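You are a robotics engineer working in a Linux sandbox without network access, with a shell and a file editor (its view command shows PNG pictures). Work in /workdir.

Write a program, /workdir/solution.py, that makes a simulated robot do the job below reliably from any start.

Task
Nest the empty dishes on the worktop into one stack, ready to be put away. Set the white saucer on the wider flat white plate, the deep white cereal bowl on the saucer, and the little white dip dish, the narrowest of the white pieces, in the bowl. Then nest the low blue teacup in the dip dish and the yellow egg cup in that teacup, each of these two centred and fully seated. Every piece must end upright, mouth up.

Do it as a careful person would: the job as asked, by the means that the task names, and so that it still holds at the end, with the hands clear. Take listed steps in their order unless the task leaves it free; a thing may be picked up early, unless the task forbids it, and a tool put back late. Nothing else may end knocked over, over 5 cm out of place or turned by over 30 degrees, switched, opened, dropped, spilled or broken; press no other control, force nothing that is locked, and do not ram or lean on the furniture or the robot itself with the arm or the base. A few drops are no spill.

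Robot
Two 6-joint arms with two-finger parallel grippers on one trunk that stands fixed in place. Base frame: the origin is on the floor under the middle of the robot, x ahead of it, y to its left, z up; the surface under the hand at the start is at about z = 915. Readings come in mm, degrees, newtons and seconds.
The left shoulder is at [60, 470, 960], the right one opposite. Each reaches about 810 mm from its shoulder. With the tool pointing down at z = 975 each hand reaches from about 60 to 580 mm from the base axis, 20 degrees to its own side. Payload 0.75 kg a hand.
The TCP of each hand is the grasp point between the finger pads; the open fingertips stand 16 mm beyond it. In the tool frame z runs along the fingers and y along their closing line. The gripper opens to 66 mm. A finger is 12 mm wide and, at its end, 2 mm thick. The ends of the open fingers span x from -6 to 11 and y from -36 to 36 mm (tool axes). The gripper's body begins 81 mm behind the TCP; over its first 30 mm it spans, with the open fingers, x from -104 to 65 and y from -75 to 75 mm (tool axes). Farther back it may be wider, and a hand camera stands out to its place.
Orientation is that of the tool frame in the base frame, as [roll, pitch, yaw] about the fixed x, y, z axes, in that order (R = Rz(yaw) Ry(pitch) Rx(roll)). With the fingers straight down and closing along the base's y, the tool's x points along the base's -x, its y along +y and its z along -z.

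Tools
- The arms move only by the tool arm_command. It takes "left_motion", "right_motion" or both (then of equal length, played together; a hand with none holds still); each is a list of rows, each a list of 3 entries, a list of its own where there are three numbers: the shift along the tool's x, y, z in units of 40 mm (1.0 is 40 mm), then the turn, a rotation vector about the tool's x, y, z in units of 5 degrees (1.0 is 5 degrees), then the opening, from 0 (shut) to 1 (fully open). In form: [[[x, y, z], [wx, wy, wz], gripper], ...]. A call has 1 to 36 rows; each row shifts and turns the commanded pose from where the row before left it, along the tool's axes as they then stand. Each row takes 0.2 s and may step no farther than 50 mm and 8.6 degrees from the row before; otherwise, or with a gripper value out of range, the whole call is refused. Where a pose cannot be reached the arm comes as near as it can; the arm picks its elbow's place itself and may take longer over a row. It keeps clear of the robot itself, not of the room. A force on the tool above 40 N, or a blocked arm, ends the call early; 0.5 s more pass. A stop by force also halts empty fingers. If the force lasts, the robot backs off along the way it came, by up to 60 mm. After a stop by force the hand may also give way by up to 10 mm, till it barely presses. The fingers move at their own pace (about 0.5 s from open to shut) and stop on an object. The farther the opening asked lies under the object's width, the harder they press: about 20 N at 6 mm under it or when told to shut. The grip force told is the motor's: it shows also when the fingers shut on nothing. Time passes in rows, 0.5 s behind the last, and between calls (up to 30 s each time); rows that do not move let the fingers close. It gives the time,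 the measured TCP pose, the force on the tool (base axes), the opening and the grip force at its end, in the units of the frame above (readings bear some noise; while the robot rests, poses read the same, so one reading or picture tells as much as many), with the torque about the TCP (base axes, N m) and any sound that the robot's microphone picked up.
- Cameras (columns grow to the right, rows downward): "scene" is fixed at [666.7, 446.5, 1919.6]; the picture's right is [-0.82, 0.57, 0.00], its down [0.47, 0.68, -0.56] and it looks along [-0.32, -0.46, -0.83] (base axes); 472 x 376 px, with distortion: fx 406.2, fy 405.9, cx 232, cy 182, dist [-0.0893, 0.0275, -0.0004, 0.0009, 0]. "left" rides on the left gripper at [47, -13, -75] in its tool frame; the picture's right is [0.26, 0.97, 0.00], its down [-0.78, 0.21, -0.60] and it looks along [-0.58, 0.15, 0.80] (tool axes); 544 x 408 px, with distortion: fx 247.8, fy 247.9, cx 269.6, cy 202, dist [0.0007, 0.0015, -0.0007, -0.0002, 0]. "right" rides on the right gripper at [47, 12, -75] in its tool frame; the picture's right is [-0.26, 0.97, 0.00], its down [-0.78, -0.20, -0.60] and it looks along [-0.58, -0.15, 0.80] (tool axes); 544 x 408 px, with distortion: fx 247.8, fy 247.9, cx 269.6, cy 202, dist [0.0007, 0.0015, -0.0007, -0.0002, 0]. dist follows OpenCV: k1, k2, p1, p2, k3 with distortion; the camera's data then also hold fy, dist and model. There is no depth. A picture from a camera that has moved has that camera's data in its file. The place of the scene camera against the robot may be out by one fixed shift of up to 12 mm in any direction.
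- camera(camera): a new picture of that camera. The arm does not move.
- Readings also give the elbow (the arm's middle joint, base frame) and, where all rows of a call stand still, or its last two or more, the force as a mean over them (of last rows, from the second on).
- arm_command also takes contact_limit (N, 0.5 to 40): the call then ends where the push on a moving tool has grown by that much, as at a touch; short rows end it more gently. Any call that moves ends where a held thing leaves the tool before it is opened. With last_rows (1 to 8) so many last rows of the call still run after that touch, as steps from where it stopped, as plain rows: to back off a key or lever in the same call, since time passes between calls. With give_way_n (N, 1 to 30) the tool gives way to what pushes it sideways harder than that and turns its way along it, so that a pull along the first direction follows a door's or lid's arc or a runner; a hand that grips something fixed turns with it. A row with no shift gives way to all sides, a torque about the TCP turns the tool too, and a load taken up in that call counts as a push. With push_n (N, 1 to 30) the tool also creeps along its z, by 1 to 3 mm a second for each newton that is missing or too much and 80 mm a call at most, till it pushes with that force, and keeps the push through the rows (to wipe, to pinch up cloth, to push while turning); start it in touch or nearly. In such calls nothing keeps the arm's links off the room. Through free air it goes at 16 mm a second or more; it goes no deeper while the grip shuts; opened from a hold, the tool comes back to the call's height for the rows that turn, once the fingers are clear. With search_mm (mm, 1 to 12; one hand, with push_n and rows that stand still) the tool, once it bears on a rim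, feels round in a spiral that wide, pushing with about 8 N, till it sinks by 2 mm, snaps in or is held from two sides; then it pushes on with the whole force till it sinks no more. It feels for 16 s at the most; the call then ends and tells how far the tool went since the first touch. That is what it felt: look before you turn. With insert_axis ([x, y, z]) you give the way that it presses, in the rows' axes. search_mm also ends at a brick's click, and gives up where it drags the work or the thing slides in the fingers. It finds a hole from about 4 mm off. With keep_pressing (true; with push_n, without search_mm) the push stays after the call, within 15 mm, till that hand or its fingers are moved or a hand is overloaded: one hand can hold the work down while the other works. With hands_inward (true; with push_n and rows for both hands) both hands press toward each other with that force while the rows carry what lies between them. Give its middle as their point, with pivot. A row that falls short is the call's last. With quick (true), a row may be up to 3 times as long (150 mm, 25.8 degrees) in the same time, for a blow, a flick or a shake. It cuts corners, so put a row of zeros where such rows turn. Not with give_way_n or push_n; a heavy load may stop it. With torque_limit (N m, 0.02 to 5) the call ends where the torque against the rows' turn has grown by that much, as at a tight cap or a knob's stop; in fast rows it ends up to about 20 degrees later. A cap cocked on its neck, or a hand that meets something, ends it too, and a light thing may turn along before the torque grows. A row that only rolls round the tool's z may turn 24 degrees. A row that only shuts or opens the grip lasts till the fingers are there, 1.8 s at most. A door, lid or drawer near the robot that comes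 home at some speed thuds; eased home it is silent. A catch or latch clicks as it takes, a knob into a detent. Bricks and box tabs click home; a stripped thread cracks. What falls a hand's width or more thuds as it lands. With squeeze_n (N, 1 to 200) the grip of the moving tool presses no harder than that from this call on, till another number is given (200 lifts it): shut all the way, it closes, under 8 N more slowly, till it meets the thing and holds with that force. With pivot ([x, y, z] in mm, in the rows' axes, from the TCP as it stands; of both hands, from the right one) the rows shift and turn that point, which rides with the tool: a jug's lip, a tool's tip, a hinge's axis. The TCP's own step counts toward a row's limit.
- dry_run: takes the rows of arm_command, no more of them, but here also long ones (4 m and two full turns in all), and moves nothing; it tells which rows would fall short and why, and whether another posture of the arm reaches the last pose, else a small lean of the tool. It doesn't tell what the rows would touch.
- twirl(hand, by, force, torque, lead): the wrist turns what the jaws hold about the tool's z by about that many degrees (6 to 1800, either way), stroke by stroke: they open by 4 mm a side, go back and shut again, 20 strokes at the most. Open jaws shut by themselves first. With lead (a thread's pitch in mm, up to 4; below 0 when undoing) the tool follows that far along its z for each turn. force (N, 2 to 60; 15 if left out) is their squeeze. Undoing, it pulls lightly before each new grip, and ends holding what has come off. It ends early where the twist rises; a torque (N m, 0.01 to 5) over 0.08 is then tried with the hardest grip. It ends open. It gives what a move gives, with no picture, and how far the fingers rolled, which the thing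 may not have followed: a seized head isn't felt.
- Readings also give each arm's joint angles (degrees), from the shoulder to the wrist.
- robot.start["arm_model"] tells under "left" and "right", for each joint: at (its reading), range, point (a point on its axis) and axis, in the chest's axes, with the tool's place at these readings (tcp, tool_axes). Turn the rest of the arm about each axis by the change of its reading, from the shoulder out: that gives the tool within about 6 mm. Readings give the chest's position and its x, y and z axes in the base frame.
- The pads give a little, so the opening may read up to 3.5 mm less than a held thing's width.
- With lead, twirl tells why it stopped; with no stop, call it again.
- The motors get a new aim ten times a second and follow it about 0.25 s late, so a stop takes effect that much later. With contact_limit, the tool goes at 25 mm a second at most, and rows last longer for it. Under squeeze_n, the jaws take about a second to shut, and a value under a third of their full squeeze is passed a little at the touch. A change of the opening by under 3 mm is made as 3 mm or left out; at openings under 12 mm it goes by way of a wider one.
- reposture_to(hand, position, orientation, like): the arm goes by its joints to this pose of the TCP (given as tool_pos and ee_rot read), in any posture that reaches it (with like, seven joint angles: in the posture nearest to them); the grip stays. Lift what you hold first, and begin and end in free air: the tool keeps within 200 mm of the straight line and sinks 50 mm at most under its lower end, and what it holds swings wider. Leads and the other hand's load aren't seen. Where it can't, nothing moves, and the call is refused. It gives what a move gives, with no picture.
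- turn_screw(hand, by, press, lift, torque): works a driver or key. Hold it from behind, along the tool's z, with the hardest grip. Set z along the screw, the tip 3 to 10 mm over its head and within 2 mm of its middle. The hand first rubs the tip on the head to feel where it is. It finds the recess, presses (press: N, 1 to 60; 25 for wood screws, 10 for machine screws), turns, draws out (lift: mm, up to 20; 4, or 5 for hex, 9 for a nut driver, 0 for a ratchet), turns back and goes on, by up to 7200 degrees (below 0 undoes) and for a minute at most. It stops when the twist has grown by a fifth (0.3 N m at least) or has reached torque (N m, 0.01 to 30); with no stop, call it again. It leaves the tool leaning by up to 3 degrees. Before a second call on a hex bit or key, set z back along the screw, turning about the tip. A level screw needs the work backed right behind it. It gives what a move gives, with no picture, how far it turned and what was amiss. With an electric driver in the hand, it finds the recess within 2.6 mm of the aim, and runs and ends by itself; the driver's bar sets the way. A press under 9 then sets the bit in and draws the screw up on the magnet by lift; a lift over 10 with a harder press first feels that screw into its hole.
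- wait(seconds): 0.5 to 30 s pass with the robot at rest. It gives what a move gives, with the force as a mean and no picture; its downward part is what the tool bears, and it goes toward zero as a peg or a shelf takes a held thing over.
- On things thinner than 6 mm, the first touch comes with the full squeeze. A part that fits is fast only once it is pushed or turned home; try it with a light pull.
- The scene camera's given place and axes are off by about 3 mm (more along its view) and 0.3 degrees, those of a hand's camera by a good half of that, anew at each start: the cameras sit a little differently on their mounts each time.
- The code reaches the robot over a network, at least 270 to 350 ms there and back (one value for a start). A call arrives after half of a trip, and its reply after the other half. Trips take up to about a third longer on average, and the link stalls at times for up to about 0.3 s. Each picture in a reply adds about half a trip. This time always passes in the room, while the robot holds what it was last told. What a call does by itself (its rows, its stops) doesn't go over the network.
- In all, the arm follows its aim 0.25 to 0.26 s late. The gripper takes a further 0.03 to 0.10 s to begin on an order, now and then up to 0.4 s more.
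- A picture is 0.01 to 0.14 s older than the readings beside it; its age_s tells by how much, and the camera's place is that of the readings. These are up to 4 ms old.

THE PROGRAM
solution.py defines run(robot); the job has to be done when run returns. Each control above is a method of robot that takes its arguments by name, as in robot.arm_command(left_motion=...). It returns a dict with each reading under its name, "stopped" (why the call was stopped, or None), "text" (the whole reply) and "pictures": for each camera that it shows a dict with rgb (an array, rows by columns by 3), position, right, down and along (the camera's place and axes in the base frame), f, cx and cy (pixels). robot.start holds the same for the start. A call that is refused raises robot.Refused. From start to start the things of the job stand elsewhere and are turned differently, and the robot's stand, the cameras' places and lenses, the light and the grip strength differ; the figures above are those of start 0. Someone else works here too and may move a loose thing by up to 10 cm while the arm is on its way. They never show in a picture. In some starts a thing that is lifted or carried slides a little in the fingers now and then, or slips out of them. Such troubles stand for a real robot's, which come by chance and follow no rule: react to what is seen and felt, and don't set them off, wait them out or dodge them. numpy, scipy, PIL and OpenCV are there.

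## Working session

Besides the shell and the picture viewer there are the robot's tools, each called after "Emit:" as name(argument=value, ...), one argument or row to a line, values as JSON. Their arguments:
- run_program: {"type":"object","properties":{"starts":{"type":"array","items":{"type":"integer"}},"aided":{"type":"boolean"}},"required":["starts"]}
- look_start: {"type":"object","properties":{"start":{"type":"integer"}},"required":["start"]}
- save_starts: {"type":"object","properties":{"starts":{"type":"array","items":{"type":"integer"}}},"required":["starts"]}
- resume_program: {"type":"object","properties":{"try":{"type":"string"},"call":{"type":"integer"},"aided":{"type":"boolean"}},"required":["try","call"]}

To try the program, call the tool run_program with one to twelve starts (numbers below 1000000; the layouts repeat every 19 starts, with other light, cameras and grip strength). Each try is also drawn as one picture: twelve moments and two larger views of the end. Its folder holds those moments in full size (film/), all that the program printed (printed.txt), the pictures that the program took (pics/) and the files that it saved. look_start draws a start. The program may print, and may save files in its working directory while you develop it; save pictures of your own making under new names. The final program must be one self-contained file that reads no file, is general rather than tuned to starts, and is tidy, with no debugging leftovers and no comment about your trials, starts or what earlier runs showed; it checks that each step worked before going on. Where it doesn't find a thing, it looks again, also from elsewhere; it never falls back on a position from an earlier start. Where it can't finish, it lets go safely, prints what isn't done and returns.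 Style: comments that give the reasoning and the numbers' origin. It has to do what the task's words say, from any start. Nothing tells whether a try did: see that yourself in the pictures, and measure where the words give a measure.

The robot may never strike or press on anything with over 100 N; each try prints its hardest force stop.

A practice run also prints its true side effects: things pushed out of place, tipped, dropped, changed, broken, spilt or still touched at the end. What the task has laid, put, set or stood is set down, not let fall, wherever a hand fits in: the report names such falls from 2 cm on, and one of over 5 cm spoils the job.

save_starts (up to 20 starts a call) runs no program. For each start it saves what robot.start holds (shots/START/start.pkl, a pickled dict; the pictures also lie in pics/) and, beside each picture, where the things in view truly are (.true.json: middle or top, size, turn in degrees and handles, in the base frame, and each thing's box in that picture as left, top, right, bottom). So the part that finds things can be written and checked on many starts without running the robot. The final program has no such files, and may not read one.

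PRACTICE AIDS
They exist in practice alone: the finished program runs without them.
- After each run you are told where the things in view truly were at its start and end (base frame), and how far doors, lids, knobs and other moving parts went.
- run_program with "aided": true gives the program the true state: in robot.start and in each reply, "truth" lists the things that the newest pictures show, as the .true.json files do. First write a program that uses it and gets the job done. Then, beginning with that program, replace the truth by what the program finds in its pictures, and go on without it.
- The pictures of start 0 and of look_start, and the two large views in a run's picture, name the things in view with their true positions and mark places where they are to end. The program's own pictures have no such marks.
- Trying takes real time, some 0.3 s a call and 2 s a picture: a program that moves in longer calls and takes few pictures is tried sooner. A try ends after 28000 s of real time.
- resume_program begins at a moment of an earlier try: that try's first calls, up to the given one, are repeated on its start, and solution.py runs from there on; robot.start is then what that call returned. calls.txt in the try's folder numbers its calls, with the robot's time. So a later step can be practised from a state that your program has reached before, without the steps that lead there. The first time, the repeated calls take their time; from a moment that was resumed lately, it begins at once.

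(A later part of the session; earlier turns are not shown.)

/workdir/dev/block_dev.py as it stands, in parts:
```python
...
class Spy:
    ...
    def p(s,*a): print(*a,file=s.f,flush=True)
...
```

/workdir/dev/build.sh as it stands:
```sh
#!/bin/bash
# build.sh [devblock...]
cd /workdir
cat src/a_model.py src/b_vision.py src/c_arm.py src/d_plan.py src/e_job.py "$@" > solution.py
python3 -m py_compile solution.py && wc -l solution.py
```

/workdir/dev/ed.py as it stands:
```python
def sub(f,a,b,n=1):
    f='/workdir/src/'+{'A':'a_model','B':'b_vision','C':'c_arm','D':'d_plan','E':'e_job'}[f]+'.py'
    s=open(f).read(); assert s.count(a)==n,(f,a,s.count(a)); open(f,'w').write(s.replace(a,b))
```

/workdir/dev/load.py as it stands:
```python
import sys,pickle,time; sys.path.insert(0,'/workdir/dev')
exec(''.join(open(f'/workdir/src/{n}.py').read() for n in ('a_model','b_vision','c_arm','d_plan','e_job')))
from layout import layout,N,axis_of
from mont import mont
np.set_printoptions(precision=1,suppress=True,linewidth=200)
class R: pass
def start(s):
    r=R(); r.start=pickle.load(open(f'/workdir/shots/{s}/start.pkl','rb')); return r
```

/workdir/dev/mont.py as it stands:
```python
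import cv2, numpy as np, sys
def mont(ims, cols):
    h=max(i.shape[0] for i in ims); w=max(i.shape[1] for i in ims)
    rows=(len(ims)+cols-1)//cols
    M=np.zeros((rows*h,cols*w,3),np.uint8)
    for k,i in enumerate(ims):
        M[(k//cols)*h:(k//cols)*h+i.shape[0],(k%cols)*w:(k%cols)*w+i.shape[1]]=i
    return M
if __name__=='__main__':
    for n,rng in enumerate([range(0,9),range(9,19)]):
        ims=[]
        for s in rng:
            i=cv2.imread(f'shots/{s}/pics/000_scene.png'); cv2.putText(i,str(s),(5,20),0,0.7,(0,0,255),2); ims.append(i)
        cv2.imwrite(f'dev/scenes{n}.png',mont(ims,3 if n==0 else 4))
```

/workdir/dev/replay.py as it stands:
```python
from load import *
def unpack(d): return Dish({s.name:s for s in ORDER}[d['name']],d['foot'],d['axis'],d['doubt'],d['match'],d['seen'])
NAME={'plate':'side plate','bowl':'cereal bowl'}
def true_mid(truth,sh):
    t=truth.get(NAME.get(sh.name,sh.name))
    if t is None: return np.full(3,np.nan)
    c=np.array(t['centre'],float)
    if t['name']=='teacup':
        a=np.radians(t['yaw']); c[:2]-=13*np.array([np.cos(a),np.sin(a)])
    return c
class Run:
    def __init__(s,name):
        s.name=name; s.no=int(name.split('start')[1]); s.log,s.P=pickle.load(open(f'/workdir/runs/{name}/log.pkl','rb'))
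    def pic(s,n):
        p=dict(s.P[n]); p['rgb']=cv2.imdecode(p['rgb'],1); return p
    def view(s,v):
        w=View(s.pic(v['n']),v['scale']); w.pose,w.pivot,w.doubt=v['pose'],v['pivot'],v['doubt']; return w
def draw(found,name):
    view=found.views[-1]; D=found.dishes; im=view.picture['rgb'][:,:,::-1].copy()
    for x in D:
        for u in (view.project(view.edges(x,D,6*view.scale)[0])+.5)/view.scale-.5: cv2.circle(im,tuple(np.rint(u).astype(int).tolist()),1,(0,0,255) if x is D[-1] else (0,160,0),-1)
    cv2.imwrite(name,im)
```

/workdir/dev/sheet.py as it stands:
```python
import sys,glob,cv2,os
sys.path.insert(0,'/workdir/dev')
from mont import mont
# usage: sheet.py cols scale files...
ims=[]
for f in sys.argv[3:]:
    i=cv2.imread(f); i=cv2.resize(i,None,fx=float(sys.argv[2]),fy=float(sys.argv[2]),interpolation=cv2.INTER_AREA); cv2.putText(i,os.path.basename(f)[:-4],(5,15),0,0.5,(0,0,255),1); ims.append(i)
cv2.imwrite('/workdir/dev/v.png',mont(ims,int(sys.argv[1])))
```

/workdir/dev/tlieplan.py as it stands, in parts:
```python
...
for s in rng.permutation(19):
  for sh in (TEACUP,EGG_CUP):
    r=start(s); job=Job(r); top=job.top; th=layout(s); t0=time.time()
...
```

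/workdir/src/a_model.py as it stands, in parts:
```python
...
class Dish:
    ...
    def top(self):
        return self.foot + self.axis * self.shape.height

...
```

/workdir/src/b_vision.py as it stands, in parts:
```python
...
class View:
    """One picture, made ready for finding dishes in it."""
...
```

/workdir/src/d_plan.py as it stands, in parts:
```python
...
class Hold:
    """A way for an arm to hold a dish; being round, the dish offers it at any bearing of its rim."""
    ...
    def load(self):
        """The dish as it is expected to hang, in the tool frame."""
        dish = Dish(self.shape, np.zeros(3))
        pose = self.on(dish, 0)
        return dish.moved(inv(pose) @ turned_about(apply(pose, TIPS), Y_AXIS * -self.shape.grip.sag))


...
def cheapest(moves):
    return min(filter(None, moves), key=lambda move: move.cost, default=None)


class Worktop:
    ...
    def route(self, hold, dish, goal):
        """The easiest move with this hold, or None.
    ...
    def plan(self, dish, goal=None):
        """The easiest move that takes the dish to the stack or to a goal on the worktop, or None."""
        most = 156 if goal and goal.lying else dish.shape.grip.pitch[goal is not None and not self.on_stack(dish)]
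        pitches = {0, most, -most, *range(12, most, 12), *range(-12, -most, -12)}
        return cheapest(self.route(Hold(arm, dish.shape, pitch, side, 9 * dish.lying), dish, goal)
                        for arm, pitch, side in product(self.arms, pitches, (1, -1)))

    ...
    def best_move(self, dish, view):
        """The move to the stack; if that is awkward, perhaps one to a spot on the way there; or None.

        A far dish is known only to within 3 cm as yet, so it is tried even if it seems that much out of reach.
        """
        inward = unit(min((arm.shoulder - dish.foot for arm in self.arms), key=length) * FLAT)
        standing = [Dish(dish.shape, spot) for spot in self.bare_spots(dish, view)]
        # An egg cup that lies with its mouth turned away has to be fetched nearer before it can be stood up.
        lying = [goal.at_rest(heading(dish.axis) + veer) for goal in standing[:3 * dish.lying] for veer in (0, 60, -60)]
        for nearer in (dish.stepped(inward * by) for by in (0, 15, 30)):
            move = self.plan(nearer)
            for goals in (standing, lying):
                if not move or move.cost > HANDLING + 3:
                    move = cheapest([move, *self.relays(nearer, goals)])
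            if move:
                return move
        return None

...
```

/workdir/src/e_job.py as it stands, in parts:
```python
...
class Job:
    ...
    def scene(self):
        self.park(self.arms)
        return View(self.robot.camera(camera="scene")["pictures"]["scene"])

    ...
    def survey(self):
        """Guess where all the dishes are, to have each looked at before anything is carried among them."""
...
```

```bash
cd /workdir/runs/019_start63; python3 ../../dev/sheet.py 3 1.0 fit019_egg.jpg fit043_egg.jpg fit045_egg.jpg fit084_egg.jpg fit097_egg.jpg fit101_egg.jpg; sed -n '85,102p' calls.txt | tr '\n' ';'; ls pics | wc -l
```

```text
85 200.0 s camera;86 201.6 s arm_command;87 203.6 s arm_command;88 204.8 s arm_command;89 207.5 s arm_command;90 215.6 s arm_command;91 217.0 s arm_command;92 220.6 s arm_command;93 221.0 s camera;94 225.8 s arm_command;95 230.8 s arm_command;96 231.1 s camera;97 236.6 s arm_command;98 236.9 s camera;99 242.5 s arm_command;100 242.8 s camera;101 245.5 s arm_command;102 245.8 s camera;86
```

View /workdir/dev/v.png

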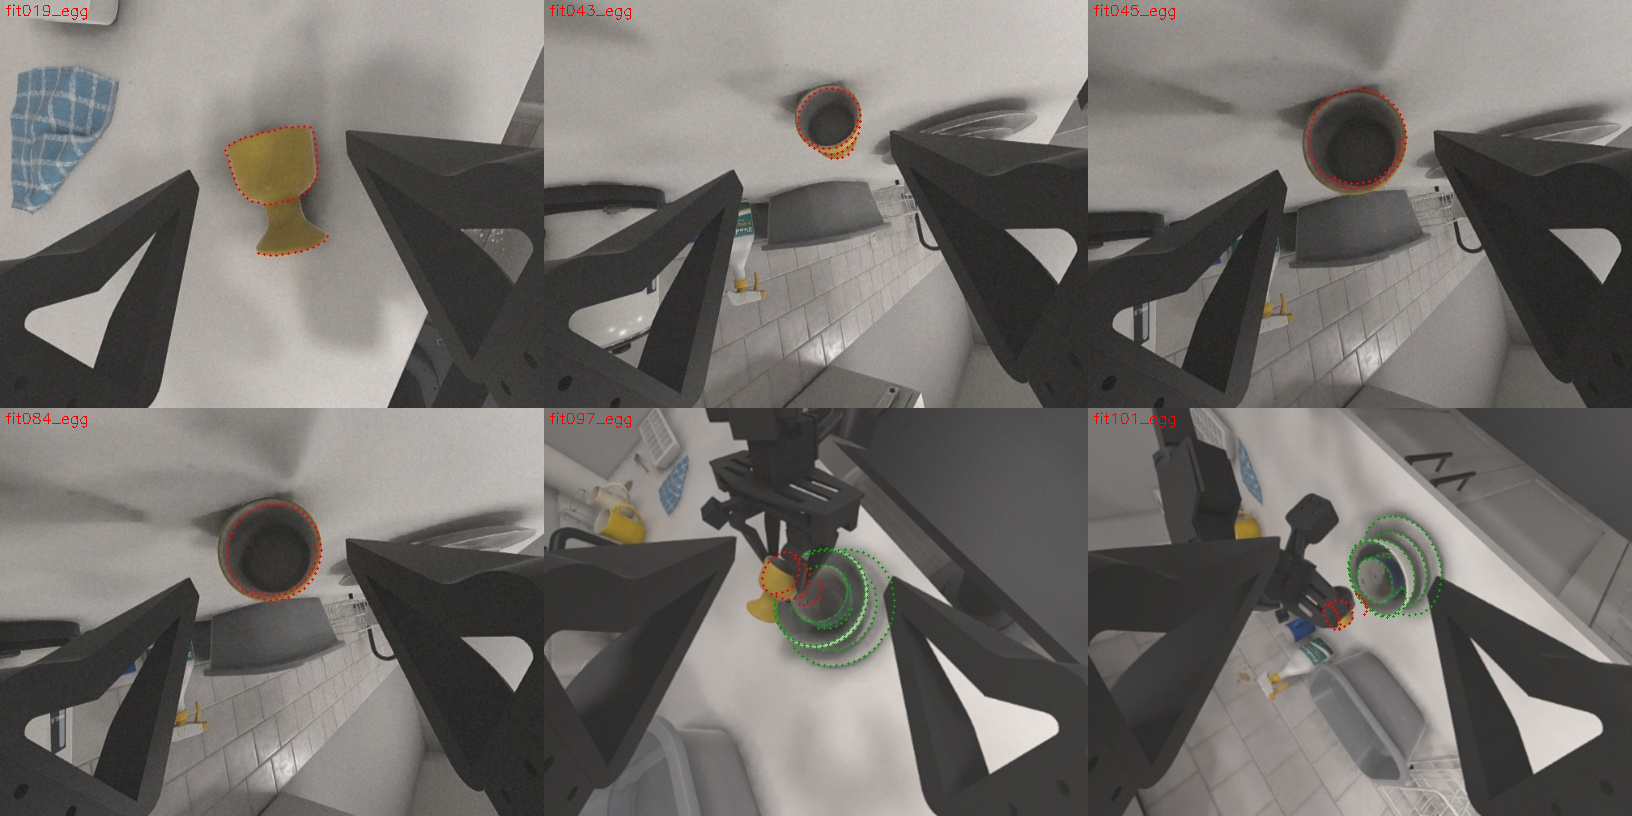

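```bash
cd /workdir/dev; python3 - <<'E'
from ed import sub
sub('D','''        return cheapest(self.route(Hold(arm, dish.shape, pitch, side, 9 * dish.lying), dish, goal)''','''        if dish.lying:  # between these, the camera would look into the mouth and could not tell how far it is
            pitches -= set(range(0, 55))
        return cheapest(self.route(Hold(arm, dish.shape, pitch, side, 8 * dish.lying), dish, goal)''')
sub('D',"            move = self.plan(nearer)\n","            move = None if dish.lying else self.plan(nearer)\n")
E
sed -i 's/for sh in (TEACUP,EGG_CUP)/for sh in (EGG_CUP,)/' tlieplan.py; (export OMP_NUM_THREADS=1 OPENBLAS_NUM_THREADS=1; timeout 1500 python3 tlieplan.py 1 > /tmp/p1.txt 2>&1 &) ; cd ..; dev/build.sh dev/block_dev.py
```

```text
1681 solution.py
```

Emit:
run_program(
  starts=[77,78,79,80,81,82,84,85,88,91,92,93],
  aided=true,
)

```text
start 77: the program ran to its end; ended at 574 s after 243 calls; force stops 0; side effects: none; picture: runs/020_start77/film.png
truly, at the start (base frame, mm): saucer middle [345.0, 379.0, 925.0], turned 3.0 degrees; side plate middle [321.0, 39.0, 925.0], turned -5.0 degrees; cereal bowl middle [409.0, -341.0, 949.0], turned 22.0 degrees; dip dish middle [490.0, -172.0, 930.0], turned -104.0 degrees; teacup middle [501.0, 328.0, 946.0], turned -73.0 degrees; egg cup middle [664.0, -84.0, 946.0], turned -176.0 degrees
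truly, at the end (base frame, mm): saucer middle [326.0, 40.0, 931.0], turned -19.0 degrees; side plate middle [321.0, 39.0, 925.0], turned -5.0 degrees; cereal bowl middle [325.0, 45.0, 961.0], turned 69.0 degrees; dip dish middle [323.0, 46.0, 950.0], turned -75.0 degrees; teacup middle [321.0, 38.0, 977.0], turned -111.0 degrees; egg cup middle [326.0, 50.0, 983.0], turned 171.0 degrees; blue dish cloth middle [566.0, -636.0, 919.0], its own corners [[584.0, -639.0, 917.0], [485.0, -705.0, 919.0], [631.0, -693.0, 916.0], [623.0, -548.0, 918.0]], 73% lying open
truly, parts that move: kettle switch turns from 0 (shut) to 14 (open) degrees: 0 at the start, 0 to 0 on the way, 0 at the end; spray bottle trigger turns from 0 (shut) to 20 (open) degrees: -0 at the start, -0 to -0 on the way, -0 at the end; top drawer slides from 0 (shut) to 575 (open) mm: 0 at the start, 0 to 0 on the way, 0 at the end; second drawer slides from 0 (shut) to 575 (open) mm: 0 at the start, 0 to 0 on the way, 0 at the end; left base cupboard door turns from 0 (shut) to 108 (open) degrees: 0 at the start, 0 to 0 on the way, 0 at the end; kettle lid turns from 0 (shut) to 82 (open) degrees: -0 at the start, -0 to -0 on the way, -0 at the end
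All six dishes are nested.

start 78: the program ran to its end; ended at 109 s after 41 calls; force stops 0; side effects: none; picture: runs/020_start78/film.png
truly, at the start (base frame, mm): saucer middle [315.0, 353.0, 925.0], turned 67.0 degrees; side plate middle [408.0, -22.0, 925.0], turned 173.0 degrees; cereal bowl middle [386.0, -251.0, 949.0], turned 170.0 degrees; dip dish middle [577.0, -387.0, 930.0], turned -128.0 degrees; teacup middle [427.0, 163.0, 946.0], turned -161.0 degrees; egg cup middle [674.0, -140.0, 946.0], turned 126.0 degrees
truly, at the end (base frame, mm): saucer middle [315.0, 353.0, 925.0], turned 67.0 degrees; side plate middle [408.0, -22.0, 925.0], turned 173.0 degrees; cereal bowl middle [386.0, -251.0, 949.0], turned 170.0 degrees; dip dish middle [577.0, -387.0, 930.0], turned -128.0 degrees; teacup middle [427.0, 163.0, 946.0], turned -161.0 degrees; egg cup middle [674.0, -140.0, 946.0], turned 126.0 degrees; dish brush middle [530.0, 630.0, 935.0], turned 88.0 degrees
truly, parts that move: kettle switch turns from 0 (shut) to 14 (open) degrees: 0 at the start, 0 to 0 on the way, 0 at the end; top drawer slides from 0 (shut) to 575 (open) mm: 0 at the start, 0 to 0 on the way, 0 at the end; disposer switch turns from 0 (shut) to 50 (open) degrees: -0 at the start, -0 to -0 on the way, -0 at the end
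Stopped: the saucer is nowhere to be seen.
Not in the stack: saucer, bowl, dip dish, teacup, egg cup

start 79: the program ran to its end; ended at 591 s after 247 calls; force stops 0; side effects: none; picture: runs/020_start79/film.png
truly, at the start (base frame, mm): saucer middle [472.0, 218.0, 925.0], turned -97.0 degrees; side plate middle [470.0, 11.0, 925.0], turned -174.0 degrees; cereal bowl middle [401.0, -270.0, 949.0], turned 176.0 degrees; dip dish middle [598.0, -242.0, 930.0], turned 121.0 degrees; teacup middle [582.0, 373.0, 946.0], turned -176.0 degrees; egg cup middle [727.0, -163.0, 946.0], turned -116.0 degrees
truly, at the end (base frame, mm): saucer middle [473.0, 12.0, 931.0], turned -116.0 degrees; side plate middle [471.0, 13.0, 925.0], turned -172.0 degrees; cereal bowl middle [473.0, 14.0, 961.0], turned 177.0 degrees; dip dish middle [469.0, 18.0, 950.0], turned 162.0 degrees; teacup middle [463.0, 22.0, 977.0], turned 153.0 degrees; egg cup middle [474.0, 16.0, 983.0], turned -142.0 degrees
truly, parts that move: kettle lid turns from 0 (shut) to 82 (open) degrees: -0 at the start, -0 to -0 on the way, -0 at the end; kettle switch turns from 0 (shut) to 14 (open) degrees: 0 at the start, 0 to 0 on the way, 0 at the end; top drawer slides from 0 (shut) to 575 (open) mm: 0 at the start, 0 to 0 on the way, 0 at the end; spray bottle trigger turns from 0 (shut) to 20 (open) degrees: -0 at the start, -0 to -0 on the way, -0 at the end
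All six dishes are nested.

start 80: the program ran to its end; ended at 552 s after 237 calls; force stops 0; side effects: none; picture: runs/020_start80/film.png
truly, at the start (base frame, mm): saucer middle [402.0, 337.0, 925.0], turned -142.0 degrees; side plate middle [449.0, 23.0, 925.0], turned -158.0 degrees; cereal bowl middle [402.0, -330.0, 949.0], turned -113.0 degrees; dip dish middle [669.0, -256.0, 930.0], turned -94.0 degrees; teacup middle [590.0, 300.0, 946.0], turned 63.0 degrees; egg cup middle [695.0, -107.0, 946.0], turned 121.0 degrees
truly, at the end (base frame, mm): saucer middle [447.0, 39.0, 931.0], turned 176.0 degrees; side plate middle [447.0, 34.0, 925.0], turned -156.0 degrees; cereal bowl middle [447.0, 39.0, 961.0], turned -110.0 degrees; dip dish middle [452.0, 38.0, 950.0], turned -63.0 degrees; teacup middle [460.0, 42.0, 977.0], turned 29.0 degrees; egg cup middle [449.0, 35.0, 983.0], turned 131.0 degrees
truly, parts that move: top drawer slides from 0 (shut) to 575 (open) mm: 0 at the start, 0 to 0 on the way, 0 at the end; kettle switch turns from 0 (shut) to 14 (open) degrees: 0 at the start, 0 to 0 on the way, 0 at the end; kettle lid turns from 0 (shut) to 82 (open) degrees: -0 at the start, -0 to -0 on the way, -0 at the end; second drawer slides from 0 (shut) to 575 (open) mm: 0 at the start, 0 to 0 on the way, 0 at the end; left base cupboard door turns from 0 (shut) to 108 (open) degrees: 0 at the start, 0 to 0 on the way, 0 at the end; spray bottle trigger turns from 0 (shut) to 20 (open) degrees: -0 at the start, -0 to -0 on the way, -0 at the end
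All six dishes are nested.

start 81: the program ran to its end; ended at 593 s after 264 calls; force stops 0; side effects: none; picture: runs/020_start81/film.png
truly, at the start (base frame, mm): saucer middle [286.0, 313.0, 925.0], turned -177.0 degrees; side plate middle [304.0, 105.0, 925.0], turned -90.0 degrees; cereal bowl middle [363.0, -138.0, 949.0], turned -15.0 degrees; dip dish middle [564.0, -50.0, 930.0], turned -72.0 degrees; teacup middle [508.0, 207.0, 946.0], turned -31.0 degrees; egg cup middle [661.0, -106.0, 946.0], turned 19.0 degrees; blue dish cloth middle [566.0, -586.0, 919.0], its own corners [[584.0, -589.0, 917.0], [485.0, -655.0, 919.0], [631.0, -643.0, 916.0], [623.0, -498.0, 918.0]], 73% lying open
truly, at the end (base frame, mm): saucer middle [307.0, 107.0, 931.0], turned -175.0 degrees; side plate middle [304.0, 105.0, 925.0], turned -90.0 degrees; cereal bowl middle [304.0, 108.0, 961.0], turned -17.0 degrees; dip dish middle [307.0, 104.0, 950.0], turned -66.0 degrees; teacup middle [314.0, 101.0, 976.0], turned -17.0 degrees; egg cup middle [302.0, 105.0, 983.0], turned 17.0 degrees; blue dish cloth middle [566.0, -586.0, 919.0], its own corners [[584.0, -589.0, 917.0], [485.0, -655.0, 919.0], [631.0, -643.0, 916.0], [623.0, -498.0, 918.0]], 73% lying open
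truly, parts that move: kettle switch turns from 0 (shut) to 14 (open) degrees: 0 at the start, 0 to 0 on the way, 0 at the end; kettle lid turns from 0 (shut) to 82 (open) degrees: -0 at the start, -0 to -0 on the way, -0 at the end; spray bottle trigger turns from 0 (shut) to 20 (open) degrees: -0 at the start, -0 to -0 on the way, -0 at the end; left base cupboard door turns from 0 (shut) to 108 (open) degrees: 0 at the start, 0 to 0 on the way, 0 at the end
All six dishes are nested.

start 82: the program ran to its end; ended at 577 s after 246 calls; force stops 0; side effects: none; picture: runs/020_start82/film.png
truly, at the start (base frame, mm): saucer middle [338.0, 231.0, 925.0], turned -4.0 degrees; side plate middle [407.0, -8.0, 925.0], turned 136.0 degrees; cereal bowl middle [377.0, -322.0, 949.0], turned 137.0 degrees; dip dish middle [541.0, -315.0, 930.0], turned 92.0 degrees; teacup middle [515.0, 276.0, 946.0], turned 0.0 degrees; egg cup middle [685.0, -81.0, 946.0], turned -153.0 degrees
truly, at the end (base frame, mm): saucer middle [381.0, 1.0, 931.0], turned -32.0 degrees; side plate middle [384.0, 1.0, 925.0], turned 134.0 degrees; cereal bowl middle [381.0, 0.0, 961.0], turned 148.0 degrees; dip dish middle [385.0, -3.0, 950.0], turned 146.0 degrees; teacup middle [390.0, -9.0, 976.0], turned -55.0 degrees; egg cup middle [383.0, 1.0, 983.0], turned -172.0 degrees
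truly, parts that move: kettle switch turns from 0 (shut) to 14 (open) degrees: 0 at the start, 0 to 0 on the way, 0 at the end; kettle lid turns from 0 (shut) to 82 (open) degrees: -0 at the start, -0 to -0 on the way, -0 at the end; spray bottle trigger turns from 0 (shut) to 20 (open) degrees: -0 at the start, -0 to -0 on the way, -0 at the end; left base cupboard door turns from 0 (shut) to 108 (open) degrees: 0 at the start, 0 to 0 on the way, 0 at the end; top drawer slides from 0 (shut) to 575 (open) mm: 0 at the start, 0 to 0 on the way, 0 at the end
Setback: the saucer is not where it was
All six dishes are nested.

start 84: the program ran to its end; ended at 635 s after 266 calls; force stops 0; side effects: none; picture: runs/020_start84/film.png
truly, at the start (base frame, mm): saucer middle [381.0, 340.0, 925.0], turned -98.0 degrees; side plate middle [480.0, -80.0, 925.0], turned -90.0 degrees; cereal bowl middle [373.0, -407.0, 949.0], turned -83.0 degrees; dip dish middle [624.0, -369.0, 930.0], turned 88.0 degrees; teacup middle [585.0, 110.0, 946.0], turned -84.0 degrees; egg cup middle [541.0, -224.0, 946.0], turned -1.0 degrees; dish brush middle [580.0, 580.0, 935.0], turned 88.0 degrees
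truly, at the end (base frame, mm): saucer middle [479.0, -78.0, 931.0], turned -107.0 degrees; side plate middle [479.0, -78.0, 925.0], turned -89.0 degrees; cereal bowl middle [480.0, -83.0, 961.0], turned -77.0 degrees; dip dish middle [480.0, -78.0, 950.0], turned 124.0 degrees; teacup middle [479.0, -87.0, 977.0], turned -102.0 degrees; egg cup middle [482.0, -74.0, 983.0], turned -3.0 degrees; dish brush middle [580.0, 580.0, 935.0], turned 88.0 degrees
truly, parts that move: kettle switch turns from 0 (shut) to 14 (open) degrees: 0 at the start, 0 to 0 on the way, 0 at the end; kettle lid turns from 0 (shut) to 82 (open) degrees: -0 at the start, -0 to -0 on the way, -0 at the end; spray bottle trigger turns from 0 (shut) to 20 (open) degrees: -0 at the start, -0 to -0 on the way, -0 at the end; top drawer slides from 0 (shut) to 575 (open) mm: 0 at the start, 0 to 0 on the way, 0 at the end; second drawer slides from 0 (shut) to 575 (open) mm: 0 at the start, 0 to 0 on the way, 0 at the end; left base cupboard door turns from 0 (shut) to 108 (open) degrees: 0 at the start, 0 to 0 on the way, 0 at the end
Setback: the teacup is not where it was
All six dishes are nested.

start 85: the program ran to its end; ended at 637 s after 271 calls; force stops 0; side effects: none; picture: runs/020_start85/film.png
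truly, at the start (base frame, mm): saucer middle [326.0, 157.0, 925.0], turned -6.0 degrees; side plate middle [480.0, -180.0, 925.0], turned -90.0 degrees; cereal bowl middle [400.0, -392.0, 949.0], turned 15.0 degrees; dip dish middle [604.0, -377.0, 930.0], turned -13.0 degrees; teacup middle [560.0, 16.0, 946.0], turned 142.0 degrees; egg cup middle [771.0, -242.0, 946.0], turned 21.0 degrees; dish brush middle [580.0, 480.0, 935.0], turned 88.0 degrees
truly, at the end (base frame, mm): saucer middle [480.0, -177.0, 931.0], turned 16.0 degrees; side plate middle [480.0, -180.0, 925.0], turned -90.0 degrees; cereal bowl middle [481.0, -177.0, 961.0], turned 19.0 degrees; dip dish middle [481.0, -180.0, 950.0], turned -8.0 degrees; teacup middle [474.0, -176.0, 977.0], turned 155.0 degrees; egg cup middle [486.0, -181.0, 983.0], turned 43.0 degrees; dish brush middle [580.0, 480.0, 935.0], turned 88.0 degrees
truly, parts that move: spray bottle trigger turns from 0 (shut) to 20 (open) degrees: -0 at the start, -0 to -0 on the way, -0 at the end; kettle lid turns from 0 (shut) to 82 (open) degrees: -0 at the start, -0 to -0 on the way, -0 at the end; kettle switch turns from 0 (shut) to 14 (open) degrees: 0 at the start, 0 to 0 on the way, 0 at the end
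All six dishes are nested.

start 88: the program ran to its end; ended at 622 s after 260 calls; force stops 0; side effects: none; picture: runs/020_start88/film.png
truly, at the start (base frame, mm): saucer middle [530.0, 224.0, 925.0], turned 39.0 degrees; side plate middle [530.0, -130.0, 925.0], turned -90.0 degrees; cereal bowl middle [401.0, -328.0, 949.0], turned 95.0 degrees; dip dish middle [654.0, -334.0, 930.0], turned -174.0 degrees; teacup middle [604.0, 45.0, 946.0], turned -16.0 degrees; egg cup middle [730.0, -209.0, 946.0], turned -62.0 degrees; dish brush middle [630.0, 530.0, 935.0], turned 88.0 degrees
truly, at the end (base frame, mm): saucer middle [529.0, -128.0, 931.0], turned -10.0 degrees; side plate middle [528.0, -128.0, 925.0], turned -90.0 degrees; cereal bowl middle [529.0, -131.0, 961.0], turned 100.0 degrees; dip dish middle [529.0, -127.0, 950.0], turned -145.0 degrees; teacup middle [537.0, -129.0, 977.0], turned -11.0 degrees; egg cup middle [524.0, -127.0, 983.0], turned -43.0 degrees
truly, parts that move: spray bottle trigger turns from 0 (shut) to 20 (open) degrees: -0 at the start, -0 to -0 on the way, -0 at the end; kettle switch turns from 0 (shut) to 14 (open) degrees: 0 at the start, 0 to 0 on the way, 0 at the end; kettle lid turns from 0 (shut) to 82 (open) degrees: -0 at the start, -0 to -0 on the way, -0 at the end
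All six dishes are nested.

start 91: the program ran to its end; ended at 419 s after 165 calls; force stops 0; side effects: dip dish tipped; dip dish was dropped, not set down; picture: runs/020_start91/film.png
truly, at the start (base frame, mm): saucer middle [327.0, 396.0, 925.0], turned 73.0 degrees; side plate middle [365.0, 49.0, 925.0], turned -92.0 degrees; cereal bowl middle [358.0, -320.0, 949.0], turned -21.0 degrees; dip dish middle [556.0, -112.0, 930.0], turned -49.0 degrees; teacup middle [519.0, 295.0, 946.0], turned 62.0 degrees; egg cup middle [672.0, -54.0, 946.0], turned -119.0 degrees
truly, at the end (base frame, mm): saucer middle [371.0, 58.0, 931.0], turned 54.0 degrees; side plate middle [365.0, 57.0, 925.0], turned -91.0 degrees; cereal bowl middle [369.0, 60.0, 961.0], turned 1.0 degrees; dip dish middle [475.0, -124.0, 930.0], turned 82.0 degrees; teacup middle [519.0, 295.0, 946.0], turned 62.0 degrees; egg cup middle [672.0, -54.0, 946.0], turned -119.0 degrees; dish brush middle [530.0, 680.0, 935.0], turned 88.0 degrees; blue dish cloth middle [566.0, -636.0, 919.0], its own corners [[584.0, -639.0, 917.0], [485.0, -705.0, 919.0], [630.0, -693.0, 916.0], [623.0, -548.0, 918.0]], 73% lying open
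truly, parts that move: top drawer slides from 0 (shut) to 575 (open) mm: 0 at the start, 0 to 0 on the way, 0 at the end; kettle lid turns from 0 (shut) to 82 (open) degrees: -0 at the start, -0 to -0 on the way, -0 at the end; kettle switch turns from 0 (shut) to 14 (open) degrees: 0 at the start, 0 to 0 on the way, 0 at the end; spray bottle trigger turns from 0 (shut) to 20 (open) degrees: -0 at the start, -0 to -0 on the way, -0 at the end; second drawer slides from 0 (shut) to 575 (open) mm: 0 at the start, 0 to 0 on the way, 0 at the end; left base cupboard door turns from 0 (shut) to 108 (open) degrees: 0 at the start, 0 to 0 on the way, 0 at the end; caddy extension slides from 100 (shut) to 0 (open) mm: 0 at the start, 0 to 0 on the way, 0 at the end
Setback: stopped in row 21 (right hand): the held thing left the tool; the commanded pose is now the measured one
Stopped: the dip dish is nowhere to be seen.
Not in the stack: dip dish, teacup, egg cup

start 92: the program ran to its end; ended at 621 s after 269 calls; force stops 0; side effects: none; picture: runs/020_start92/film.png
truly, at the start (base frame, mm): saucer middle [396.0, 325.0, 925.0], turned 95.0 degrees; side plate middle [378.0, 28.0, 925.0], turned 94.0 degrees; cereal bowl middle [349.0, -231.0, 949.0], turned 70.0 degrees; dip dish middle [546.0, -284.0, 930.0], turned 152.0 degrees; teacup middle [589.0, 198.0, 946.0], turned 93.0 degrees; egg cup middle [720.0, -155.0, 946.0], turned -142.0 degrees
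truly, at the end (base frame, mm): saucer middle [382.0, 29.0, 931.0], turned 56.0 degrees; side plate middle [379.0, 29.0, 925.0], turned 95.0 degrees; cereal bowl middle [383.0, 31.0, 961.0], turned 72.0 degrees; dip dish middle [383.0, 34.0, 950.0], turned 173.0 degrees; teacup middle [383.0, 42.0, 977.0], turned 90.0 degrees; egg cup middle [383.0, 29.0, 983.0], turned -143.0 degrees
truly, parts that move: kettle switch turns from 0 (shut) to 14 (open) degrees: 0 at the start, 0 to 0 on the way, 0 at the end; spray bottle trigger turns from 0 (shut) to 20 (open) degrees: -0 at the start, -0 to -0 on the way, -0 at the end; top drawer slides from 0 (shut) to 575 (open) mm: 0 at the start, 0 to 0 on the way, 0 at the end; second drawer slides from 0 (shut) to 575 (open) mm: 0 at the start, 0 to 0 on the way, 0 at the end; left base cupboard door turns from 0 (shut) to 108 (open) degrees: 0 at the start, 0 to 0 on the way, 0 at the end; kettle lid turns from 0 (shut) to 82 (open) degrees: -0 at the start, -0 to -0 on the way, -0 at the end
Setback: the egg cup is not where it was
All six dishes are nested.

start 93: the program ran to its end; ended at 637 s after 268 calls; force stops 0; side effects: none; picture: runs/020_start93/film.png
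truly, at the start (base frame, mm): saucer middle [345.0, 342.0, 925.0], turned 4.0 degrees; side plate middle [463.0, 114.0, 925.0], turned -88.0 degrees; cereal bowl middle [368.0, -183.0, 949.0], turned -118.0 degrees; dip dish middle [549.0, -81.0, 930.0], turned 148.0 degrees; teacup middle [535.0, 297.0, 946.0], turned 106.0 degrees; egg cup middle [670.0, -63.0, 946.0], turned 165.0 degrees; blue dish cloth middle [616.0, -536.0, 919.0], its own corners [[634.0, -539.0, 917.0], [535.0, -605.0, 919.0], [681.0, -593.0, 916.0], [673.0, -448.0, 918.0]], 73% lying open
truly, at the end (base frame, mm): saucer middle [433.0, 125.0, 931.0], turned -27.0 degrees; side plate middle [437.0, 121.0, 925.0], turned -88.0 degrees; cereal bowl middle [436.0, 123.0, 961.0], turned -97.0 degrees; dip dish middle [433.0, 120.0, 950.0], turned 138.0 degrees; teacup middle [431.0, 129.0, 977.0], turned 98.0 degrees; egg cup middle [433.0, 116.0, 983.0], turned 165.0 degrees
truly, parts that move: kettle switch turns from 0 (shut) to 14 (open) degrees: 0 at the start, 0 to 0 on the way, 0 at the end; spray bottle trigger turns from 0 (shut) to 20 (open) degrees: -0 at the start, -0 to -0 on the way, -0 at the end; kettle lid turns from 0 (shut) to 82 (open) degrees: -0 at the start, -0 to -0 on the way, -0 at the end; left base cupboard door turns from 0 (shut) to 108 (open) degrees: 0 at the start, 0 to 0 on the way, 0 at the end
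All six dishes are nested.
```

```bash
cd /workdir; c(){ sed -E 's/ +/ /g; s/\. / /g; s/\.\]/]/g' | cut -c1-150; }; cat runs/020_start78/trace.txt | c; echo; grep -n "PLAN.*dip" runs/020_start91/trace.txt; sed -n '/PLAN.*dip/,$p' runs/020_start91/trace.txt | c | head -50
```

```text
 9 exam sau 1.11/1.0 t0.0 est[314 349.4] true[315 353 925]t0
 9 exam sau 1.11/1.0 t0.0 est[315.2 348.9] true[315 353 925]t0
 12 exam sau 1.02/1.0 t0.0 est[308 348.9] true[315 353 925]t0
 12 exam sau 1.02/1.0 t0.0 est[308.3 347.5] true[315 353 925]t0
 16 exam sau 1.06/1.0 t0.0 est[313.8 346.4] true[315 353 925]t0
 16 exam sau 1.06/1.0 t0.0 est[314.6 345.9] true[315 353 925]t0
 19 exam sau 0.39/1.0 t0.0 est[ 390.6 -233.2] true[315 353 925]t0
 19 exam sau 0.33/1.0 t0.0 est[ 392.4 -231.5] true[315 353 925]t0
 23 exam sau 0.53/1.0 t0.0 est[799.2 649.5] true[315 353 925]t0
 23 exam sau 0.56/1.0 t0.0 est[1022.8 524.3] true[315 353 925]t0
 27 exam sau 0.57/1.0 t0.0 est[ 576 -863.8] true[315 353 925]t0
 29 exam sau 0.43/0.9 t0.0 est[ 395.3 -226.8] true[315 353 925]t0
 31 exam sau 0.39/0.9 t0.0 est[ 393.5 -239.4] true[315 353 925]t0
 34 exam sau 0.37/1.0 t0.0 est[ 717.7 -156.8] true[315 353 925]t0
 36 exam sau 1.10/1.0 t0.0 est[311.7 348.2] true[315 353 925]t0
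 38 exam sau 0.63/1.0 t0.0 est[677.5 663.4] true[315 353 925]t0
 40 exam sau 0.65/0.5 t0.0 est[705 947.9] true[315 353 925]t0
## 41 Stopped: the saucer is nowhere to be seen.
## 41 Not in the stack: saucer, bowl, dip dish, teacup, egg cup
calls 41 real 137 cpu 6

43:PLAN 102 dip dish right pitch -24 side 1 bearings 160 180 cost 4.1 None handle 65
PLAN 102 dip dish right pitch -24 side 1 bearings 160 180 cost 4.1 None handle 65
 104 pick dip 1.01/1.0 t0.0 est[ 555 -109.6] true[ 556 -112 930]t0
 106 pick dip 0.96/0.9 t0.0 est[ 551.8 -104.2] true[ 556 -112 930]t0
 111 shut w 9.6 [ 554 -113 930]t0
 113 lifted w 3.2 [ 555 -111 995]t11
 !! 115 stopped in row 21 (right hand): the held thing left the tool; the commanded pose is now the measured one 66.0 0.0
## 115 Setback: stopped in row 21 (right hand): the held thing left the tool; the commanded pose is now the measured one
 116 seat w 0.0 sau[371 58 931]t0 bow[369 60 961]t0 dip[ 475 -124 930]t180
 119 open w 16.0 sau[371 58 931]t0 bow[369 60 961]t0 dip[ 475 -124 930]t180
 121 out sau[371 58 931]t0 bow[369 60 961]t0 dip[ 475 -124 930]t180
 126 exam dip 0.92/0.5 1.05/0.2 1.08/0.9 0.25/0.5 t2.6 rel[103.7 69.9 -11 ] err[ -2.3 253.9 20 ] T180
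 126 exam dip 0.92/0.5 1.05/0.2 1.08/0.9 0.25/0.5 t2.6 rel[103.7 69.9 -11 ] err[ -2.3 253.9 20 ] T180
 129 exam dip 1.04/0.5 1.13/0.4 1.15/0.7 0.00/0.0 t0.0 rel[ 74.1 -74.2 -10.9] err[-31.9 109.8 20.1] T180
 129 exam dip 0.99/0.4 1.11/0.2 1.16/0.7 0.00/0.0 t0.0 rel[-71.8 -73.9 -10.9] err[-177.8 110.1 20.1] T180
 132 exam dip 1.05/0.4 1.14/0.3 1.18/0.9 0.00/0.0 t0.0 rel[-107.8 -33.3 -10.8] err[-213.8 150.7 20.2] T180
 132 exam dip 1.05/0.4 1.14/0.3 1.18/0.9 0.00/0.0 t0.0 rel[-107.9 -33.3 -10.8] err[-213.9 150.7 20.2] T180
 135 exam dip 0.97/0.4 1.02/0.2 1.16/0.9 0.00/0.0 t0.0 rel[-25 -96.7 -10.9] err[-131 87.3 20.1] T180
 135 exam dip 1.00/0.3 1.17/0.1 1.15/0.8 0.00/0.0 t0.0 rel[-91.1 -32.5 -10.8] err[-197.1 151.5 20.2] T180
 138 exam dip 0.32/0.9 t0.0 est[441.5 52.7] true[ 475 -124 930]t180
 138 exam dip 0.45/0.9 t0.0 est[456 -89.9] true[ 475 -124 930]t180
 141 exam dip 0.58/0.8 t0.0 est[382.9 -5.6] true[ 475 -124 930]t180
 141 exam dip 0.50/0.8 t0.0 est[363.5 -14.7] true[ 475 -124 930]t180
 145 exam dip 0.56/1.0 t0.0 est[ 459.9 -132.8] true[ 475 -124 930]t180
 145 exam dip 0.55/1.0 t0.0 est[ 462.9 -131.8] true[ 475 -124 930]t180
 148 exam dip 0.53/1.0 t0.0 est[592.6 750.3] true[ 475 -124 930]t180
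 148 exam dip 0.52/1.0 t0.0 est[595.5 751 ] true[ 475 -124 930]t180
 151 exam dip 0.56/1.0 t0.0 est[ 524.3 -786.6] true[ 475 -124 930]t180
 153 exam dip 0.64/1.0 t0.0 est[ 444.8 -160.5] true[ 475 -124 930]t180
 155 exam dip 0.61/1.0 t0.0 est[ 456 -140] true[ 475 -124 930]t180
 158 exam dip 0.56/0.7 t0.0 est[463.2 -93.5] true[ 475 -124 930]t180
 160 exam dip 0.78/1.0 t0.0 est[519.4 280.7] true[ 475 -124 930]t180
 162 exam dip 0.55/1.0 t0.0 est[685.9 818.7] true[ 475 -124 930]t180
 164 exam dip 0.67/0.6 t0.0 est[ 768.3 1023.7] true[ 475 -124 930]t180
## 165 Stopped: the dip dish is nowhere to be seen.
## 165 Not in the stack: dip dish, teacup, egg cup
calls 165 real 855 cpu 27
```

View /workdir/runs/020_start91/film.png

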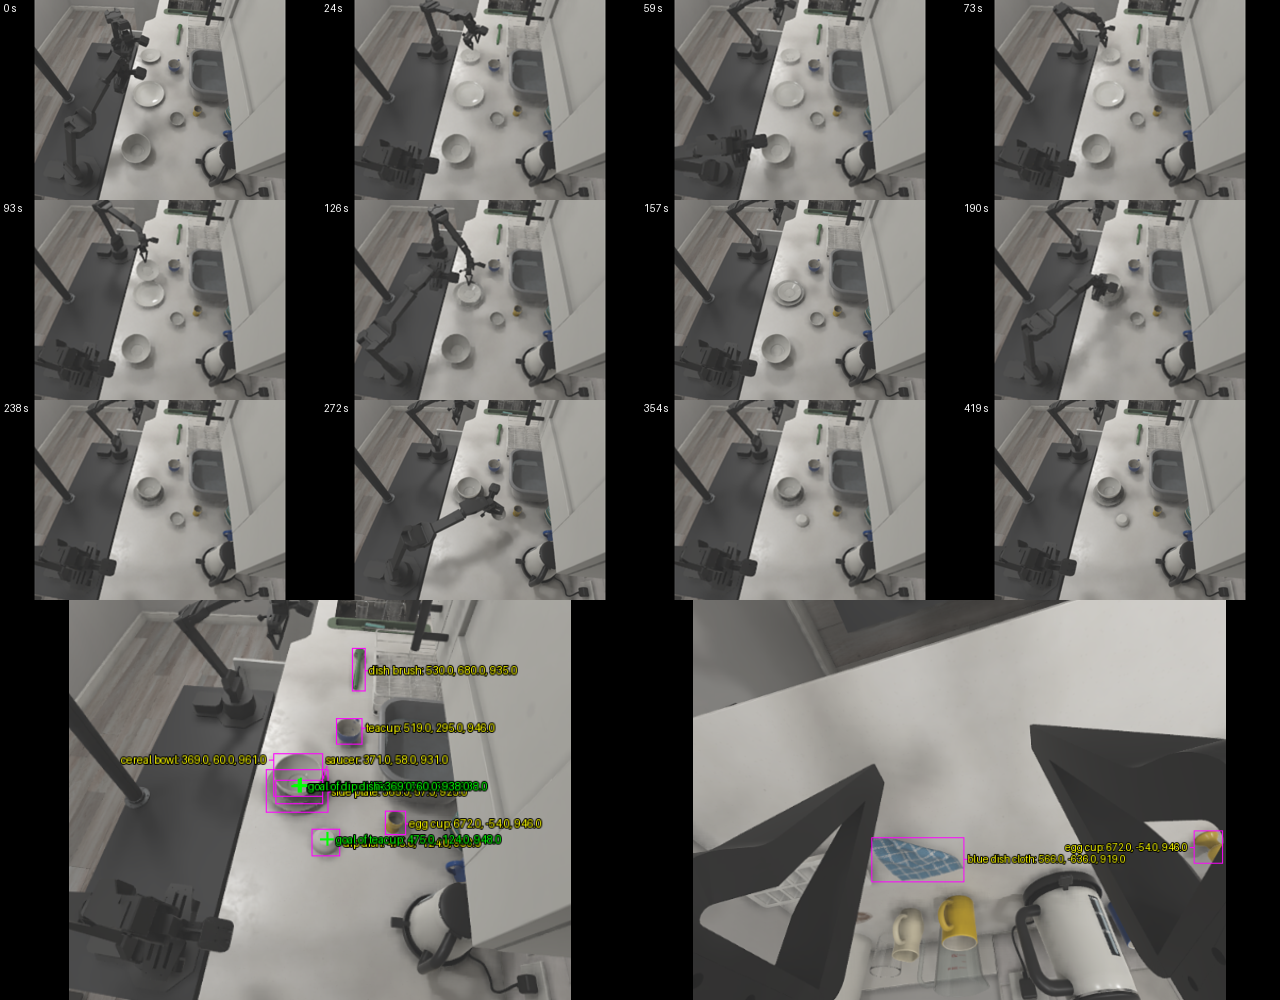

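```bash
cd /workdir; cat /tmp/p1.txt | sed -E 's/ +/ /g; s/\. / /g' | cut -c1-175; python3 - <<'E'
import sys; sys.path.insert(0,'/workdir/dev')
from replay import *
import glob,json
f=sorted(glob.glob('/workdir/runs/020_start78/pics/*scene.png')); print(f[:3])
j=json.load(open(f[1][:-4]+'.json')); p=dict(j); p['rgb']=cv2.imread(f[1])[:,:,::-1]
job=Job(start(2)); job.scene=lambda:View(p); job.survey()
for d in (*job.top.stack,*job.top.loose.values()): print(d.shape.name,d.foot,round(d.match,2),round(d.seen,2))
E
cd runs/020_start91; python3 ../../dev/sheet.py 2 1.3 fit145_dip.jpg fit138_dip.jpg
```

```text
 1 egg [662.7 -70.8] r724 az40 | r p-132 c24.8 b57 f55 dq14 ->416,-193 t86 | r p-60 c11.2 b-103 f29 dq10 ->320,-120 t0 | r p-36 c1.4 b150 f36 dq16 19s
10 egg [ 629.3 -298.3] r596 az-24 | r p-120 c18.5 b-83 f35 dq13 ->433,-217 t86 | r p-48 c9.4 b97 f39 dq18 ->445,-270 t0 | r p-12 c0.7 b-40 f12 dq8 12s
18 egg [568.5 275.2] r546 az10 | l p-120 c17.7 b91 f34 dq14 ->300,82 t86 | l p-48 c9.0 b-99 f39 dq9 ->395,180 t0 | l p-12 c0.4 b60 f12 dq11 12s
16 egg [689.4 -88.2] r738 az134 | r p-36 c21.1 b55 f58 dq16 ->320,-120 t0 | r p-36 c1.6 b150 f36 dq17 6s
 7 egg [ 573.5 -197.5] r583 az-86 | r p-108 c20.4 b108 f28 dq11 ->509,-318 t86 | r p-48 c9.6 b-82 f39 dq15 ->495,-420 t0 | r p-24 c0.9 b110 f24 dq9 14s
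11 egg [ 589.1 -140.1] r625 az-97 | r p-68 c21.0 b115 f30 dq19 ->470,-295 t0 | r p-36 c1.4 b130 f36 dq6 9s
12 egg [ 671.5 -161.3] r687 az143 | r p-60 c40.1 b60 f38 dq24 ->470,-270 t0 | r p-36 c1.5 b130 f36 dq17 7s
17 egg [655.7 -34.8] r739 az-95 NONE 12s
15 egg [664 -9.4] r761 az17 NONE 10s
 2 egg [ 620.6 -163.5] r641 az-20 | r p-132 c19.3 b101 f47 dq33 ->484,-399 t86 | r p-68 c11.5 b-99 f20 dq13 ->420,-195 t0 | r p-36 c1.4 b140 f36 dq13 14s
 3 egg [ 582 -120.5] r630 az55 | r p-132 c19.2 b-108 f49 dq11 ->421,-186 t86 | r p-48 c12.3 b82 f39 dq11 ->395,-195 t0 | r p-36 c3.6 b-40 f36 dq7 18s
 4 egg [ 556.7 -136.8] r600 az-97 | r p-48 c14.9 b113 f43 dq17 ->470,-320 t0 | r p-36 c3.1 b-50 f36 dq10 8s
 5 egg [643.1 -58.8] r715 az107 NONE 16s
 8 egg [ 531.1 -267.9] r515 az132 | r p-48 c10.3 b-95 f38 dq15 ->420,-220 t0 | r p-36 c1.4 b140 f36 dq16 4s
 0 egg [ 632.3 -168.6] r648 az43 | r p-120 c22.1 b-111 f39 dq11 ->460,-324 t86 | r p-68 c10.9 b79 f21 dq15 ->470,-320 t0 | r p-12 c0.5 b130 f12 dq5 11s
 9 egg [ 771.7 -229 ] r753 az74 NONE 12s
14 egg [ 622.6 -133.9] r657 az-151 | r p-48 c10.4 b101 f39 dq14 ->470,-320 t0 | r p-24 c0.9 b130 f24 dq9 4s
13 egg [545 124.3] r597 az167 | l p60 c16.2 b89 f26 dq21 ->470,305 t0 | l p-24 c1.0 b90 f24 dq9 8s
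 6 egg [ 604.3 -135.5] r641 az82 | r p-120 c23.6 b-123 f46 dq12 ->482,-323 t86 | r p-48 c10.1 b87 f38 dq10 ->445,-220 t0 | r p-36 c1.5 b140 f36 dq5 9s
['/workdir/runs/020_start78/pics/000_scene.png', '/workdir/runs/020_start78/pics/009_scene.png', '/workdir/runs/020_start78/pics/018_scene.png']
plate [412.  -10.5 915. ] 0.92 1.0
teacup [441.9 185.6 915. ] 0.89 1.0
egg cup [ 683.1 -126.9  915. ] 0.92 1.0
bowl [324.9 281.5 915. ] 0.72 1.0
saucer [317.1 376.2 915. ] 0.81 1.0
dip dish [ 581.4 -379.4  915. ] 0.87 1.0
```

View /workdir/dev/v.png

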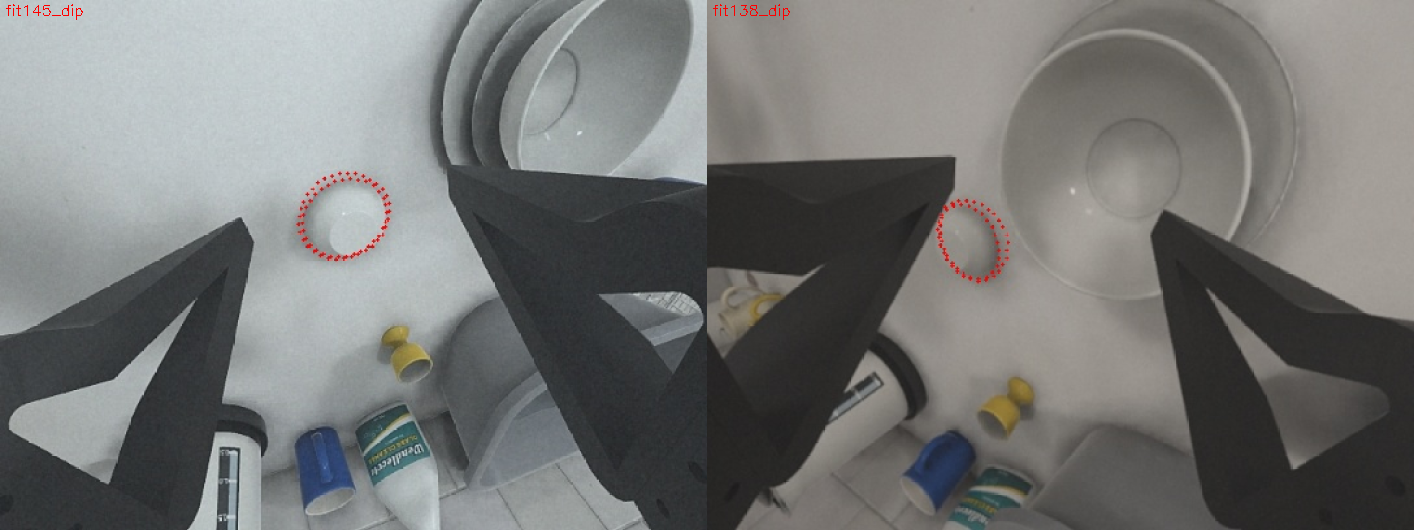

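```bash
cd /workdir/runs/020_start78; python3 ../../dev/sheet.py 2 1.3 pics/000_scene.png pics/009_scene.png; ls pics | head -5; head -8 calls.txt
```

```text
000_left.json
000_left.png
000_right.json
000_right.png
000_scene.json
1 1.0 s reposture_to
2 2.0 s arm_command
3 8.2 s arm_command
4 9.3 s reposture_to
5 10.4 s arm_command
6 15.3 s arm_command
7 15.7 s camera
8 19.6 s arm_command
```

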